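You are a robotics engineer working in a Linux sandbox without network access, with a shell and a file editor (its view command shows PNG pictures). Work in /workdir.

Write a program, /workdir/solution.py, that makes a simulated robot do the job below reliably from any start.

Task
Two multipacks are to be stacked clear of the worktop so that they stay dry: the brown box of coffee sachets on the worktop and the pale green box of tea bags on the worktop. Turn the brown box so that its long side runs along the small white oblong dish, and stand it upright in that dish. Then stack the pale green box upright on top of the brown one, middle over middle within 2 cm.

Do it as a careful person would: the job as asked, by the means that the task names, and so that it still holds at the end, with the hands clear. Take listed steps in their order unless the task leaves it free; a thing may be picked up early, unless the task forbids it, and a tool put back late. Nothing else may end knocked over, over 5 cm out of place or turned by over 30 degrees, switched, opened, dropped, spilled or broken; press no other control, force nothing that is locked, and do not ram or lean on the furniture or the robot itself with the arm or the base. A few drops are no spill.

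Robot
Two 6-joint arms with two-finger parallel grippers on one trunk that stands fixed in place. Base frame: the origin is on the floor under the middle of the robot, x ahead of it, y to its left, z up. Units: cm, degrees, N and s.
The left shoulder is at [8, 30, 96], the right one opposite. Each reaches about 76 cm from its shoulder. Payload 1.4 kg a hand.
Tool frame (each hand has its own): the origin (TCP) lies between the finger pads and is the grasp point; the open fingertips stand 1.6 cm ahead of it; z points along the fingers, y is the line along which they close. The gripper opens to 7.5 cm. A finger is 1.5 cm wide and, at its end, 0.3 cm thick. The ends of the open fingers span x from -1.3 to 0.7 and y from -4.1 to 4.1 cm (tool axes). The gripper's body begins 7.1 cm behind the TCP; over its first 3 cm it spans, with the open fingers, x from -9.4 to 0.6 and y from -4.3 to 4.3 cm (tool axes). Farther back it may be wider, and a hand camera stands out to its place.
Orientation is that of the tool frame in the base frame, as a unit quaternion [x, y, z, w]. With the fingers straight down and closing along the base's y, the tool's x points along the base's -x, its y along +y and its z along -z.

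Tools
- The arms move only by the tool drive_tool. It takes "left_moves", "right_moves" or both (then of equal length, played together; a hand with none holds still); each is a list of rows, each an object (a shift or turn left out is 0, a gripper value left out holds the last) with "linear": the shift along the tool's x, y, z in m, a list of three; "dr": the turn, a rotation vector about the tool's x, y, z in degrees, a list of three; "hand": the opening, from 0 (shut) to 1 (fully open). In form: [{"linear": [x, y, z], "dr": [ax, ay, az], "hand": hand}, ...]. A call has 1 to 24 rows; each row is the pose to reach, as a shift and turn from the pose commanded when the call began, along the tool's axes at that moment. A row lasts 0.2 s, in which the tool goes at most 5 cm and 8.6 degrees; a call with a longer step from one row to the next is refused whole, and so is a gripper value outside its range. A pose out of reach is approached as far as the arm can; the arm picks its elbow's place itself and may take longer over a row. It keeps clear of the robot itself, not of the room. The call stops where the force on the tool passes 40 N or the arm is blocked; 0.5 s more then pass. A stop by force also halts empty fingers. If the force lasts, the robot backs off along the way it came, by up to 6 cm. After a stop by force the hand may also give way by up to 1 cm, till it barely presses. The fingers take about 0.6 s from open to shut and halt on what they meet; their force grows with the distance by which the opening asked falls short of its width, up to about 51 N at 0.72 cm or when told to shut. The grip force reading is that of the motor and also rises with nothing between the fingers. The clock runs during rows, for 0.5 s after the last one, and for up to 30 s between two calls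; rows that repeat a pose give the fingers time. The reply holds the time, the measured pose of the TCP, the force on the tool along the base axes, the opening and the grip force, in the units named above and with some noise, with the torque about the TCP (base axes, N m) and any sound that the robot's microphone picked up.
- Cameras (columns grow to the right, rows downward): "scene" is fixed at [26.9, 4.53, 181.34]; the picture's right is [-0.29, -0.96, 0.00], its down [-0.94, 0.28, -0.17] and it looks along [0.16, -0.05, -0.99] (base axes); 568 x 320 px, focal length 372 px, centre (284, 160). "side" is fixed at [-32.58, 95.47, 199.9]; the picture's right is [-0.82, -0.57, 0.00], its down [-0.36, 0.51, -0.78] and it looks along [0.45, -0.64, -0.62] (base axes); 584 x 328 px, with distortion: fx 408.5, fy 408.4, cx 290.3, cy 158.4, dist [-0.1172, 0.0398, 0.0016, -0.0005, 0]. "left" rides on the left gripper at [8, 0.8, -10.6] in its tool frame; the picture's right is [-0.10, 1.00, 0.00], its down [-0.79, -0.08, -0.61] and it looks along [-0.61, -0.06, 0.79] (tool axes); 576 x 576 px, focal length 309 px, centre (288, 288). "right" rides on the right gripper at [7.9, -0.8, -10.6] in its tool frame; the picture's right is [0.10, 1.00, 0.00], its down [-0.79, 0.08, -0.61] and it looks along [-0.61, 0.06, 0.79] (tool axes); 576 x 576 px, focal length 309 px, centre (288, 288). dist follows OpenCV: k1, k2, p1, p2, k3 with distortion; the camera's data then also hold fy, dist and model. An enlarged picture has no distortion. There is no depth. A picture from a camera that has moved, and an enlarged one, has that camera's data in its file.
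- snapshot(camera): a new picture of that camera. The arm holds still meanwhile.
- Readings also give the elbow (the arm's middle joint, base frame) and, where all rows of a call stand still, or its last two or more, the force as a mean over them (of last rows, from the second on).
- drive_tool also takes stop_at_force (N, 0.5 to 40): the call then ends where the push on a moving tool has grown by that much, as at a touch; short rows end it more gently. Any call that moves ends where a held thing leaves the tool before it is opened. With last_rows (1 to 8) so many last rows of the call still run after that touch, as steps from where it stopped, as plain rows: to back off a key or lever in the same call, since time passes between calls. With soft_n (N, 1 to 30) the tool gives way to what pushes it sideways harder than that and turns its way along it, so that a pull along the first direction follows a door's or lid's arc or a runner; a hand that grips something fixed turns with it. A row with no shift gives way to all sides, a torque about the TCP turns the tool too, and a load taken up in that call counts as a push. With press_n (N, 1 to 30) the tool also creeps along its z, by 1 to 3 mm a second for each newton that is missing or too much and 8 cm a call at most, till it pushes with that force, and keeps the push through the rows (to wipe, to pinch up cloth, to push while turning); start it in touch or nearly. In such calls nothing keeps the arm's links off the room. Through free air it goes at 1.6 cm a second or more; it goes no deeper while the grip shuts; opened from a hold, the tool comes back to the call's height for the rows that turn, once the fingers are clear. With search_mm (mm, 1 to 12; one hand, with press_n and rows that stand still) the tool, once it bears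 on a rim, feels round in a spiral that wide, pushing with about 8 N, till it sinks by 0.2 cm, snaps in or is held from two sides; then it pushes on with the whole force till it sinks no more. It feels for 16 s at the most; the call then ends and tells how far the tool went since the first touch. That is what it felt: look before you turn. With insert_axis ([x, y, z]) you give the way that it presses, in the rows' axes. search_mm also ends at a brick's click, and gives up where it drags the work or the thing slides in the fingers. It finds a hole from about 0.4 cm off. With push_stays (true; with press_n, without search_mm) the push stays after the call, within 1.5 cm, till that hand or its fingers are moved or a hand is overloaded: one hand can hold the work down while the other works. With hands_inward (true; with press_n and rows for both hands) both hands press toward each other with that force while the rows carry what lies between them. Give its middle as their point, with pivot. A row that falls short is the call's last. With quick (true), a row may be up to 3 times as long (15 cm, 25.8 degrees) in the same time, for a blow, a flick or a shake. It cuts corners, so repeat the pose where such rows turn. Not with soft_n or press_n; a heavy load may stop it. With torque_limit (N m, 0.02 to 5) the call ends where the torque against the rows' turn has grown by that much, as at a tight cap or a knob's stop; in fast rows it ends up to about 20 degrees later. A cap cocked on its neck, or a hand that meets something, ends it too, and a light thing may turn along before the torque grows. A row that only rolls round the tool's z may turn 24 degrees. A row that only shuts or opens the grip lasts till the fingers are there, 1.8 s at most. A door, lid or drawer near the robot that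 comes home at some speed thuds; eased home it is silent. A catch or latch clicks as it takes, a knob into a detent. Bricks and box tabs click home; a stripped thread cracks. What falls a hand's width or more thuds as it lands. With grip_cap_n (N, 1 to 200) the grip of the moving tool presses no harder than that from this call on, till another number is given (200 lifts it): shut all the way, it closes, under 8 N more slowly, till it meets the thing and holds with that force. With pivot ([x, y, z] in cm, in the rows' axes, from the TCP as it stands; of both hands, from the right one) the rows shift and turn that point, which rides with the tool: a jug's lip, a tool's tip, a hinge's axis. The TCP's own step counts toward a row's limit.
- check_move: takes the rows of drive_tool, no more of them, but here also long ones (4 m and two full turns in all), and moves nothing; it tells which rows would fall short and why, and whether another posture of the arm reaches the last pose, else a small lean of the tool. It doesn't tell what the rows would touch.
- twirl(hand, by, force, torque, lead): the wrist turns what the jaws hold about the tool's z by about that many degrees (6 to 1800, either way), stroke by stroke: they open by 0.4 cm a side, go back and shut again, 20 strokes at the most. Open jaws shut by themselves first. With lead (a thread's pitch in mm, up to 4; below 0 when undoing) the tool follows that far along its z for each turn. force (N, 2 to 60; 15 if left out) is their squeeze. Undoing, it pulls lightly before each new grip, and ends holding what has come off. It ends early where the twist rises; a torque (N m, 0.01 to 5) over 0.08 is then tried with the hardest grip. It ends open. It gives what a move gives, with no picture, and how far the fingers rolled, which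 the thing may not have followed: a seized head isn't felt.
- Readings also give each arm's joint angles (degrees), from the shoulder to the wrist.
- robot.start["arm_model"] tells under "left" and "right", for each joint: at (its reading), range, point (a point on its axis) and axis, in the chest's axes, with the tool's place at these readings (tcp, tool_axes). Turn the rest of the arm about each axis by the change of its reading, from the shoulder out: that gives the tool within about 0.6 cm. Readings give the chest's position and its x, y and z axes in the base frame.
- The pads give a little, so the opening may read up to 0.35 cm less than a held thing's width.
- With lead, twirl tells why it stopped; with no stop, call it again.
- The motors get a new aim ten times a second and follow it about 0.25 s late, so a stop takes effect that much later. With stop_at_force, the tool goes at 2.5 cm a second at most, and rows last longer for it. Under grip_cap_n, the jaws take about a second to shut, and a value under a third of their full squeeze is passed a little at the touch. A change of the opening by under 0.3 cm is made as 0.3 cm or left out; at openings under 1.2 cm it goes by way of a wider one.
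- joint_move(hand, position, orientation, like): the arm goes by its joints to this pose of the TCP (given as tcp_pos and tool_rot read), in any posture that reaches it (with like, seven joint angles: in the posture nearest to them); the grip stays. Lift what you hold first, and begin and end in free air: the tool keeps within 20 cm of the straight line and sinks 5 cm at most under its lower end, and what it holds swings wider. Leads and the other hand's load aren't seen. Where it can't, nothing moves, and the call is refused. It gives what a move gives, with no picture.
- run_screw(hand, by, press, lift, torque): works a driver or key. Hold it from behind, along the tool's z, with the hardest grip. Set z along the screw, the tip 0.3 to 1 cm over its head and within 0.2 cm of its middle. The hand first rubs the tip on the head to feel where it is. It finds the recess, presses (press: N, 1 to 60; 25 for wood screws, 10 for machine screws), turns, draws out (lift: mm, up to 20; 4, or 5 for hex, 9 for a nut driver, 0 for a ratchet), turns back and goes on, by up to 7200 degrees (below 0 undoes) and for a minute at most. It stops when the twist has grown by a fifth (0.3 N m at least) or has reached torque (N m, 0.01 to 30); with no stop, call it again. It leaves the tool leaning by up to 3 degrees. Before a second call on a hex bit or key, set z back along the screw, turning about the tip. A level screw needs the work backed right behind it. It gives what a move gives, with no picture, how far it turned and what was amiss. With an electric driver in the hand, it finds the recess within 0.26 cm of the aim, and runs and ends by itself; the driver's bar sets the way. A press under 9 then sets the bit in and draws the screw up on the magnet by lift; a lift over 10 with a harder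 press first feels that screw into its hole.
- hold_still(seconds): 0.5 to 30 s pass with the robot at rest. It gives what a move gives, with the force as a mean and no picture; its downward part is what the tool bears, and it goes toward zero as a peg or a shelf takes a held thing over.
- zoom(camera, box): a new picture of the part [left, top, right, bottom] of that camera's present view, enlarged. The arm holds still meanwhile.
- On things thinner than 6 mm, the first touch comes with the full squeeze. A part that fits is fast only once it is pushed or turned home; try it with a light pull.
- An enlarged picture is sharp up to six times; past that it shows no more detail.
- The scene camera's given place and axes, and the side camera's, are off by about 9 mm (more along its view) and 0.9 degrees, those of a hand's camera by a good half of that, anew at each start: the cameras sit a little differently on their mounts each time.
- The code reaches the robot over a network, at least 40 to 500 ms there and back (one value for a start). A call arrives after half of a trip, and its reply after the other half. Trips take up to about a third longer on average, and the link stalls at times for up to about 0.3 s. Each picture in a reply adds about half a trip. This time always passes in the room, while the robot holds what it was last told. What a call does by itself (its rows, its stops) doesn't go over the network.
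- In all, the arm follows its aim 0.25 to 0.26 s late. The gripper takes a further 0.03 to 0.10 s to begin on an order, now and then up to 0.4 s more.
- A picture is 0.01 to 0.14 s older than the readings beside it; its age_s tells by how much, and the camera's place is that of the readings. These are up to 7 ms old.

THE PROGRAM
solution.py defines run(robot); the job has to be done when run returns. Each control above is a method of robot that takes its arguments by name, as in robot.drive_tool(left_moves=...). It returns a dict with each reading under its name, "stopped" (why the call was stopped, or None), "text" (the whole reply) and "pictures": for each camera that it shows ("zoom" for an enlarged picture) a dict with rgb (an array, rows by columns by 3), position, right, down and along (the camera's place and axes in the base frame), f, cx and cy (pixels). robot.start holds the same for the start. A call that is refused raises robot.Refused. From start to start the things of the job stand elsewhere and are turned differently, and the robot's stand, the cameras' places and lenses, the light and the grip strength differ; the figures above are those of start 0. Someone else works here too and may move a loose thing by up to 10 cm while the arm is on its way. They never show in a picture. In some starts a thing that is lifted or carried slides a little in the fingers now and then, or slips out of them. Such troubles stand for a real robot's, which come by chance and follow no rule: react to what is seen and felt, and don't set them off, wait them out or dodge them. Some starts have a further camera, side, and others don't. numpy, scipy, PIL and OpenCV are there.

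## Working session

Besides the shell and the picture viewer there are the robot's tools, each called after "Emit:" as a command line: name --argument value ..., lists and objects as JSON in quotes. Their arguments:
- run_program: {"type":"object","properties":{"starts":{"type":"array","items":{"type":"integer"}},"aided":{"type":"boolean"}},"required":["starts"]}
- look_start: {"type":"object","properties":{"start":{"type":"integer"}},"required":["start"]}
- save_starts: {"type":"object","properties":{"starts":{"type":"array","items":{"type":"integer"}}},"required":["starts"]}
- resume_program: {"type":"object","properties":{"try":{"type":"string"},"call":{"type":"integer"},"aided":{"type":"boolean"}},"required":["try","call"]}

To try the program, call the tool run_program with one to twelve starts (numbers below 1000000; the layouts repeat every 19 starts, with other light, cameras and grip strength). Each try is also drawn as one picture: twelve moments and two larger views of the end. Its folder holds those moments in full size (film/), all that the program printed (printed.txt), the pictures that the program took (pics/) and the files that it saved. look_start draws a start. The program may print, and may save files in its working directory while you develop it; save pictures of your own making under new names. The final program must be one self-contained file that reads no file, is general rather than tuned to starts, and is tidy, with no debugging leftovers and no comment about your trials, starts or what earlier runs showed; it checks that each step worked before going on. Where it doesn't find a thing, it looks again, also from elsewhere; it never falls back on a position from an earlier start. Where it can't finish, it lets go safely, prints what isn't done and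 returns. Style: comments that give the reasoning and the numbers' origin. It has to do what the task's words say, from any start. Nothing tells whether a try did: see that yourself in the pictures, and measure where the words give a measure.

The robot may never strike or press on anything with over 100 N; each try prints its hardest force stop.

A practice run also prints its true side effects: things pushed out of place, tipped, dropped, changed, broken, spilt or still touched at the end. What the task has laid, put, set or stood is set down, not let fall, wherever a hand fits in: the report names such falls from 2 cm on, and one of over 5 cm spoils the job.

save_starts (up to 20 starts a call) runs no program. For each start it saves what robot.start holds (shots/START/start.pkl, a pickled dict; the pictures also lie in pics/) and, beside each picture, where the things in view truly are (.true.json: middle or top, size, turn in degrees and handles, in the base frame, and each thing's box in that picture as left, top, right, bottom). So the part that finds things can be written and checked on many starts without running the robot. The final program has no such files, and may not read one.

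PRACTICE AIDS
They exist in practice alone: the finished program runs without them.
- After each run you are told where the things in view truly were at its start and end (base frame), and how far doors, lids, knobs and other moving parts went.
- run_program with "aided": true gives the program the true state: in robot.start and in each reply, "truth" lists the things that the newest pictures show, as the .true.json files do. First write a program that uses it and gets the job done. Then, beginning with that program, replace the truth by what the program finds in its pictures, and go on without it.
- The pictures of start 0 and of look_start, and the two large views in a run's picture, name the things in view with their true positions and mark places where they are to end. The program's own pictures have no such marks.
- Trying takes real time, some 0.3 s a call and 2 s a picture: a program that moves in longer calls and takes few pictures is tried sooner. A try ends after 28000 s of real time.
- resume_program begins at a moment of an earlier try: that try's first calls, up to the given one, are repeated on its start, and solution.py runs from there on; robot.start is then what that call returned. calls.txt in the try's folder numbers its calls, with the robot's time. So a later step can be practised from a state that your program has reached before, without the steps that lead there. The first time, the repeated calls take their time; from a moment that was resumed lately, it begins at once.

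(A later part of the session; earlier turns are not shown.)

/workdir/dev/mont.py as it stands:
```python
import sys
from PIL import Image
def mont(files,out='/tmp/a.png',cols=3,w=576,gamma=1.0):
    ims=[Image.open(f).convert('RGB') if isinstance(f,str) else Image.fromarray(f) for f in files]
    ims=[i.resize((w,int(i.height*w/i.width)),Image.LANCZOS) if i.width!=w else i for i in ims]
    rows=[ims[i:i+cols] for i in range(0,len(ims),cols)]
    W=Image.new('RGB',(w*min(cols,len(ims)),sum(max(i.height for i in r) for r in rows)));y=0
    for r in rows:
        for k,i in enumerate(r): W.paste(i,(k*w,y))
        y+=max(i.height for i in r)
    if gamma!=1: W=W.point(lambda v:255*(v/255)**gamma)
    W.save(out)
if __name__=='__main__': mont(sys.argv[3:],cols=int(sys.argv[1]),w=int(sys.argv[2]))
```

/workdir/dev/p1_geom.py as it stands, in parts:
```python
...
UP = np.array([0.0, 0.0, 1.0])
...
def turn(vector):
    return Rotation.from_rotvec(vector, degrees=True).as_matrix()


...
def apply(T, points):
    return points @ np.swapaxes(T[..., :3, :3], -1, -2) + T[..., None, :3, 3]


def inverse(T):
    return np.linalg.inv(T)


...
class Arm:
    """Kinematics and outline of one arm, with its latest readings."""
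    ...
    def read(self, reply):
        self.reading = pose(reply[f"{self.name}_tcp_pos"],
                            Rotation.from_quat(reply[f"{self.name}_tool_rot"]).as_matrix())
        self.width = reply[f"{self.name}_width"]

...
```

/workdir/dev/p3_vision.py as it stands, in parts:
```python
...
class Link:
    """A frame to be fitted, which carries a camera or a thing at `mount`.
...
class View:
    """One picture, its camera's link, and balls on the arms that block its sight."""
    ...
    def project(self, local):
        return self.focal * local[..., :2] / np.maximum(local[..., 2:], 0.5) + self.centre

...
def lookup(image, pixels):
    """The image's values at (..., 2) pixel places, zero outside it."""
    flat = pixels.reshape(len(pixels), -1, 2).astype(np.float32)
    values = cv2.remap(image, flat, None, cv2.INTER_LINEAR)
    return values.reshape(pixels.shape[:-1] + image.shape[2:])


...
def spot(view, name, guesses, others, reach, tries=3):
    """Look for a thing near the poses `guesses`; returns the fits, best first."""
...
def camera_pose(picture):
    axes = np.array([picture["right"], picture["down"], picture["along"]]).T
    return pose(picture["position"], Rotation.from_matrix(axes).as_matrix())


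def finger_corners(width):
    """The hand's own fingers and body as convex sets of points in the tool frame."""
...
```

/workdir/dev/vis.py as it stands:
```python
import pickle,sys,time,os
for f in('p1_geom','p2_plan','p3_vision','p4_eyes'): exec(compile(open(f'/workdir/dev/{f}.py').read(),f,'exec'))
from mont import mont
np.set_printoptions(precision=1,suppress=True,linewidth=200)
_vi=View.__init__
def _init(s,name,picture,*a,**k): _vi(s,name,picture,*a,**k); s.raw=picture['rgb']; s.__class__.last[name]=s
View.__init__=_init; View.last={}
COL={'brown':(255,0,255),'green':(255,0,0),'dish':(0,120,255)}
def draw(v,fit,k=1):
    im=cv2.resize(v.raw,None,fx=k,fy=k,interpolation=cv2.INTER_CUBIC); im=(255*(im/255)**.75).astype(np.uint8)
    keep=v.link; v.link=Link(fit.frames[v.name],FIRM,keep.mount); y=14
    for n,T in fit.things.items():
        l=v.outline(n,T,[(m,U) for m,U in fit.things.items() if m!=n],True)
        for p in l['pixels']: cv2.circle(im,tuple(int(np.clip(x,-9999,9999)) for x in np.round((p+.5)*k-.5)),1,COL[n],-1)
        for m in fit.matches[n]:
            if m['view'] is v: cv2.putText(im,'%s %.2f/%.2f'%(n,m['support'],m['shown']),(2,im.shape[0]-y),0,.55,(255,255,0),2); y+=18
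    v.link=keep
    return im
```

View /tmp/a.png

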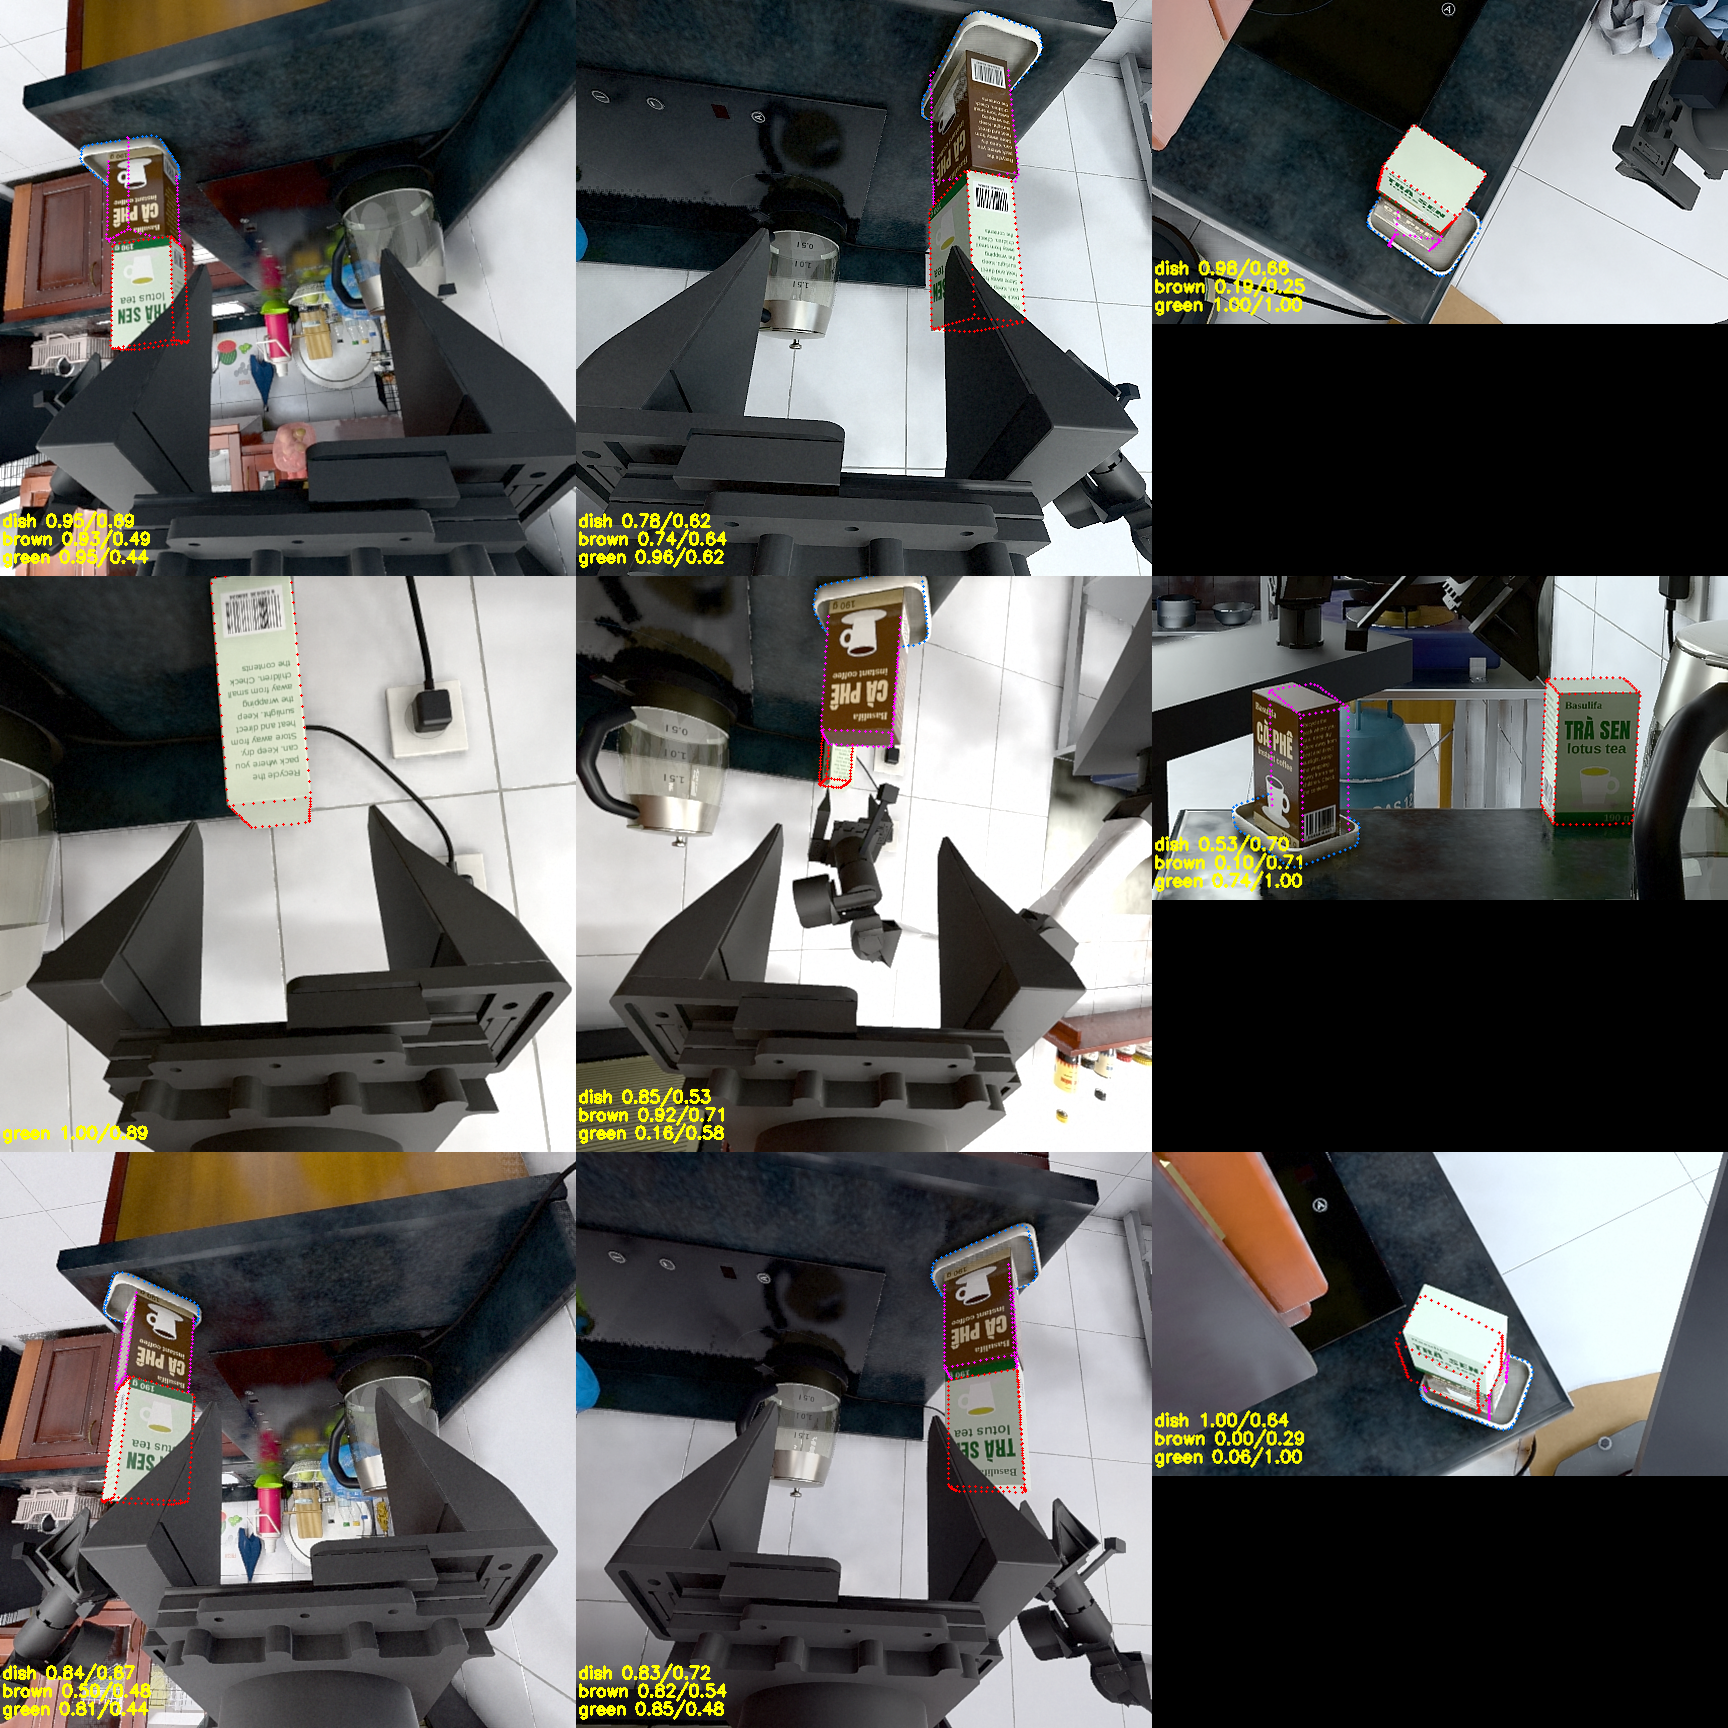

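```bash
cd /workdir/dev; cat > t_faces.py <<'EOF'
from vis import *
K=20; M=1.0
def face_frame(k):
    w,d=(7.5,4.5) if k%2 else (4.5,7.5)
    n=turn(UP*90*k)[:,0]; r=np.cross(UP,n)
    return n,r,w,d
acc={}
for d in '004_start0 004_start7 005_start1 005_start2 005_start5 005_start6'.split():
    st,log=pickle.load(open(f'/workdir/runs/{d}/log.pkl','rb'))
    arms=[Arm(n,st) for n in('left','right')]
    for i,e in enumerate(log):
        if e['tag'] not in('survey','pre','left','end','hover'): continue
        for a in arms: a.read(e['read'])
        for c,p in e['pics'].items():
            a=[a for a in arms if a.name==c]
            if a: v=View(c,p,Link(a[0].reading,FIRM,inverse(a[0].reading)@camera_pose(p)),(np.zeros((1,3)),np.zeros(1)),finger_corners(a[0].width))
            else: v=View(c,p,Link(camera_pose(p),FIRM),(np.zeros((1,3)),np.zeros(1)))
            for n in('brown','green'):
                if e['tilt'][n]>1: continue
                f=spot(v,n,[e['things'][n]],[(m,U) for m,U in e['things'].items() if m!=n],2.8)
                if not f or f[0][1]['support']<.88 or f[0][1]['share']<.8: continue
                C=inverse(v.link.pose)@f[0][0]; eye=inverse(C)[:3,3]
                for k in range(4):
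                    nn,r,w,dd=face_frame(k); ray=eye-(nn*dd/2+UP*6.5); cos=ray@nn/np.linalg.norm(ray); res=v.focal/np.linalg.norm(ray)*cos
                    if res<5 or cos<.5: continue
                    u=(np.arange(int((w+2*M)*K))+.5)/K-M-w/2; z=13+M-(np.arange(int((13+2*M)*K))+.5)/K
                    P=nn*dd/2+u[None,:,None]*r+z[:,None,None]*UP
                    px=v.project(apply(C,P.reshape(-1,3))).reshape(len(z),len(u),2)
                    acc.setdefault((n,k%2),[]).append((res,lookup(v.raw,px)))
pickle.dump(acc,open('/tmp/faces.pkl','wb'))
rows=[]
for key,L in sorted(acc.items()):
    L.sort(key=lambda x:-x[0]); print(key,len(L),[round(x[0]) for x in L[:8]])
    ims=[np.median([x[1] for x in L],0).astype(np.uint8)]+[x[1] for x in L[:7]]
    ims=[i.copy() for i in ims]
    for im in ims: cv2.rectangle(im,(20,20),(im.shape[1]-20,280),(255,0,0),1)
    row=np.hstack(ims); rows.append(np.pad(row,((0,0),(0,1520-row.shape[1]),(0,0))))
from PIL import Image
Image.fromarray(np.vstack(rows)).save('/tmp/a.png')
EOF
python3 t_faces.py
```

```text
('brown', 0) 11 [17, 15, 15, 14, 13, 12, 6, 6]
('green', 0) 22 [17, 15, 15, 15, 14, 14, 14, 14]
('green', 1) 16 [9, 9, 9, 8, 8, 6, 6, 6]
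```

View /tmp/a.png

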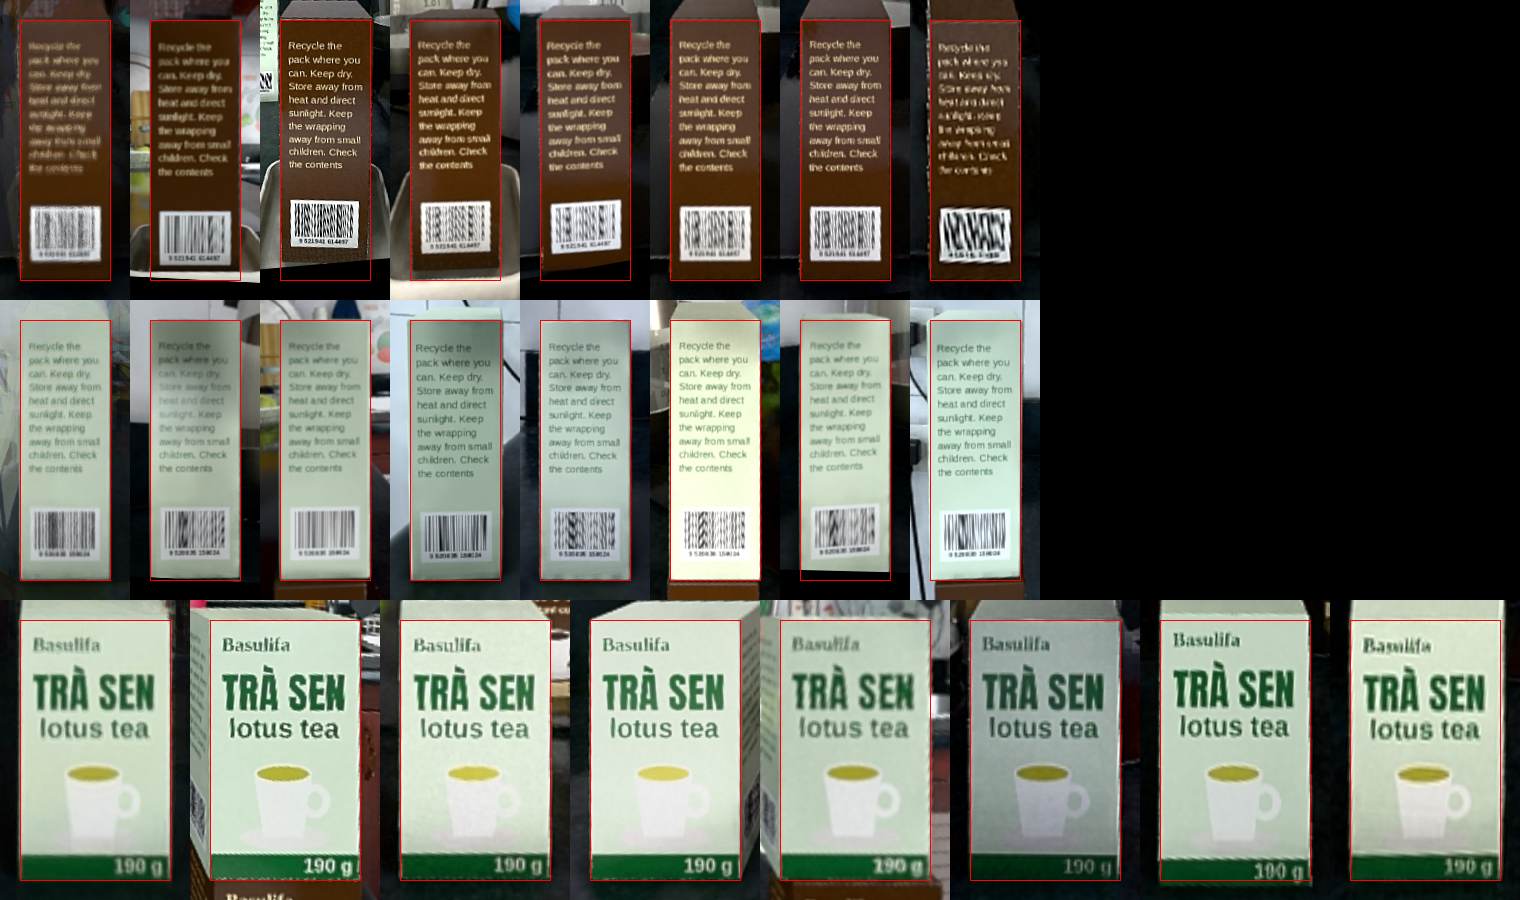

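```bash
cd /workdir/dev; sed -i "s/f\[0\]\[1\]\['support'\]<.88 or f\[0\]\[1\]\['share'\]<.8/f[0][1]['support']<(.88 if n=='green' else .7) or f[0][1]['share']<(.8 if n=='green' else .62)/" t_faces.py; python3 t_faces.py; cat > t_faces2.py <<'EOF'
import pickle,numpy as np,cv2
from PIL import Image
acc=pickle.load(open('/tmp/faces.pkl','rb')); out=[]
for key,L in sorted(acc.items()):
    ims=[x[1].astype(np.float32) for x in L]; ref=np.median(ims,0).astype(np.float32)
    for it in range(3):
        al=[];Ws=[]
        m=np.zeros(ref.shape[:2],np.uint8); m[24:-24,24:-24]=1
        for im in ims:
            W=np.eye(2,3,dtype=np.float32)
            try: cc,W=cv2.findTransformECC(ref.mean(2),im.mean(2),W,cv2.MOTION_AFFINE,(3,50,1e-4),m,9)
            except cv2.error: continue
            if cc>.75: Ws.append(W); al.append(cv2.warpAffine(im,W,ref.shape[1::-1],flags=cv2.WARP_INVERSE_MAP|1))
        ref=np.median(al,0).astype(np.float32); ref=cv2.warpAffine(ref,np.median(Ws,0),ref.shape[1::-1])
    print(key,len(al)); np.save('/tmp/face_%s_%d.npy'%key,ref)
    im=cv2.resize(ref,None,fx=2.5,fy=2.5,interpolation=cv2.INTER_CUBIC).clip(0,255).astype(np.uint8); w=ref.shape[1]/20-2
    for z in range(14): cv2.line(im,(30,int((14-z)*50)),(50,int((14-z)*50)),(255,0,0)); cv2.putText(im,str(z),(5,int((14-z)*50)+4),0,.45,(255,255,0))
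    for u in range(-3,4):
        x=int((u+w/2+1)*50); cv2.line(im,(x,700),(x,720),(255,0,0)); cv2.putText(im,str(u),(x-5,740),0,.45,(255,255,0))
    cv2.rectangle(im,(50,50),(im.shape[1]-50,700),(255,0,0)); out.append(im)
Image.fromarray(np.hstack(out)).save('/tmp/a.png')
EOF
python3 t_faces2.py
```

```text
('brown', 0) 20 [24, 17, 15, 15, 15, 15, 14, 13]
('brown', 1) 18 [9, 7, 7, 7, 7, 6, 6, 6]
('green', 0) 22 [17, 15, 15, 15, 14, 14, 14, 14]
('green', 1) 16 [9, 9, 9, 8, 8, 6, 6, 6]
('brown', 0) 19
('brown', 1) 18
('green', 0) 13
('green', 1) 16
```

View /tmp/a.png

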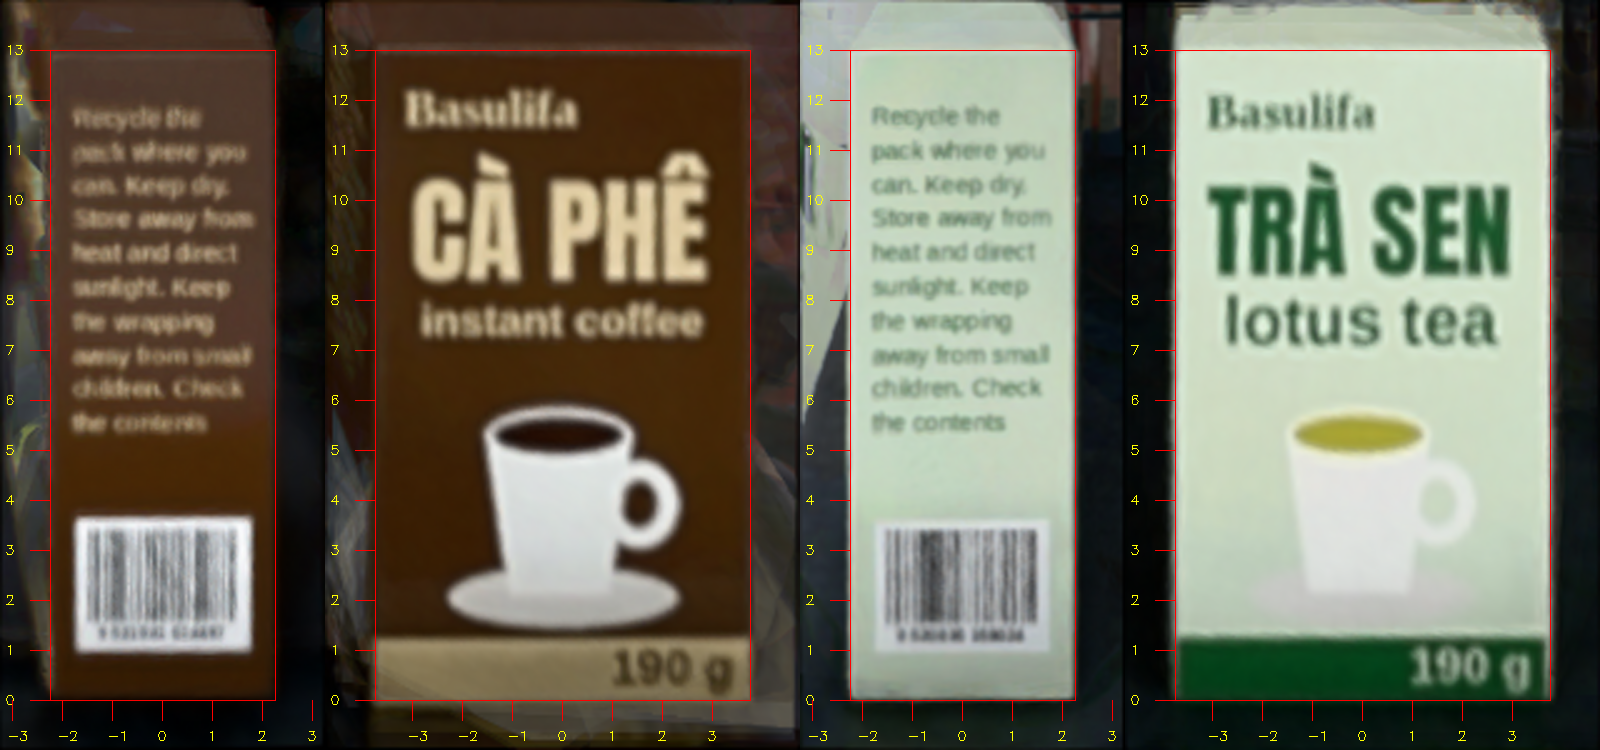

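```bash
cd /workdir/dev; cat > t_levels.py <<'EOF'
import numpy as np,cv2
R={1:[(-4,4,-1,1.28),(1.0,3.4,.3,1.0),(-2,2,1.55,2.55),(-1.25,1.25,2.1,5),(1.25,2.25,3.2,4.7),(-1.3,1.3,5,5.75),(-2.8,2.8,7.2,7.9),(-3,2.9,8.4,10.35),(-.85,-.25,8.4,10.35),(-.3,.25,8.4,10.35),(-3.1,.3,11.45,12.05)],
   0:[(-1.75,1.75,1,3.63),(-1.45,1.45,1.5,3.4),(-1.8,1.45,5.2,12)]}
for n in('brown','green'):
  for k in(1,0):
    f=np.load(f'/tmp/face_{n}_{k}.npy').mean(2)[20:-20,20:-20]; H,W=f.shape
    u=(np.arange(W)+.5)/20-W/40; z=13-(np.arange(H)+.5)/20; lab=np.zeros((H,W),int)
    for i,(a,b,c,d) in enumerate(R[k]): lab[np.outer((z>c)&(z<d),(u>a)&(u<b))]=i+1
    B=lambda x:cv2.GaussianBlur(x.astype(np.float32),(0,0),6)[8:-8,8:-8].ravel()
    A=np.stack([B(lab==i) for i in range(len(R[k])+1)]+[B(np.tile(z[:,None]-6.5,(1,W)))],1); x=np.linalg.lstsq(A,B(f),rcond=None)[0]
    print(n,k,x[0].round(),(x[1:-1]-x[0]).round(),np.corrcoef(A@x,B(f))[0,1].round(3))
EOF
python3 t_levels.py
```

```text
brown 1 41.0 [ 73.  43. 135. 173. 121.  49.  65. 112.   5. 103.  78.] 0.972
brown 0 47.0 [176. 120.  33.] 0.987
green 1 206.0 [-158.  -96.   -8.   21.   16.  -51.  -55.  -92. -103.   10.  -60.] 0.99
green 0 193.0 [-25. -48. -11.] 0.819
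```

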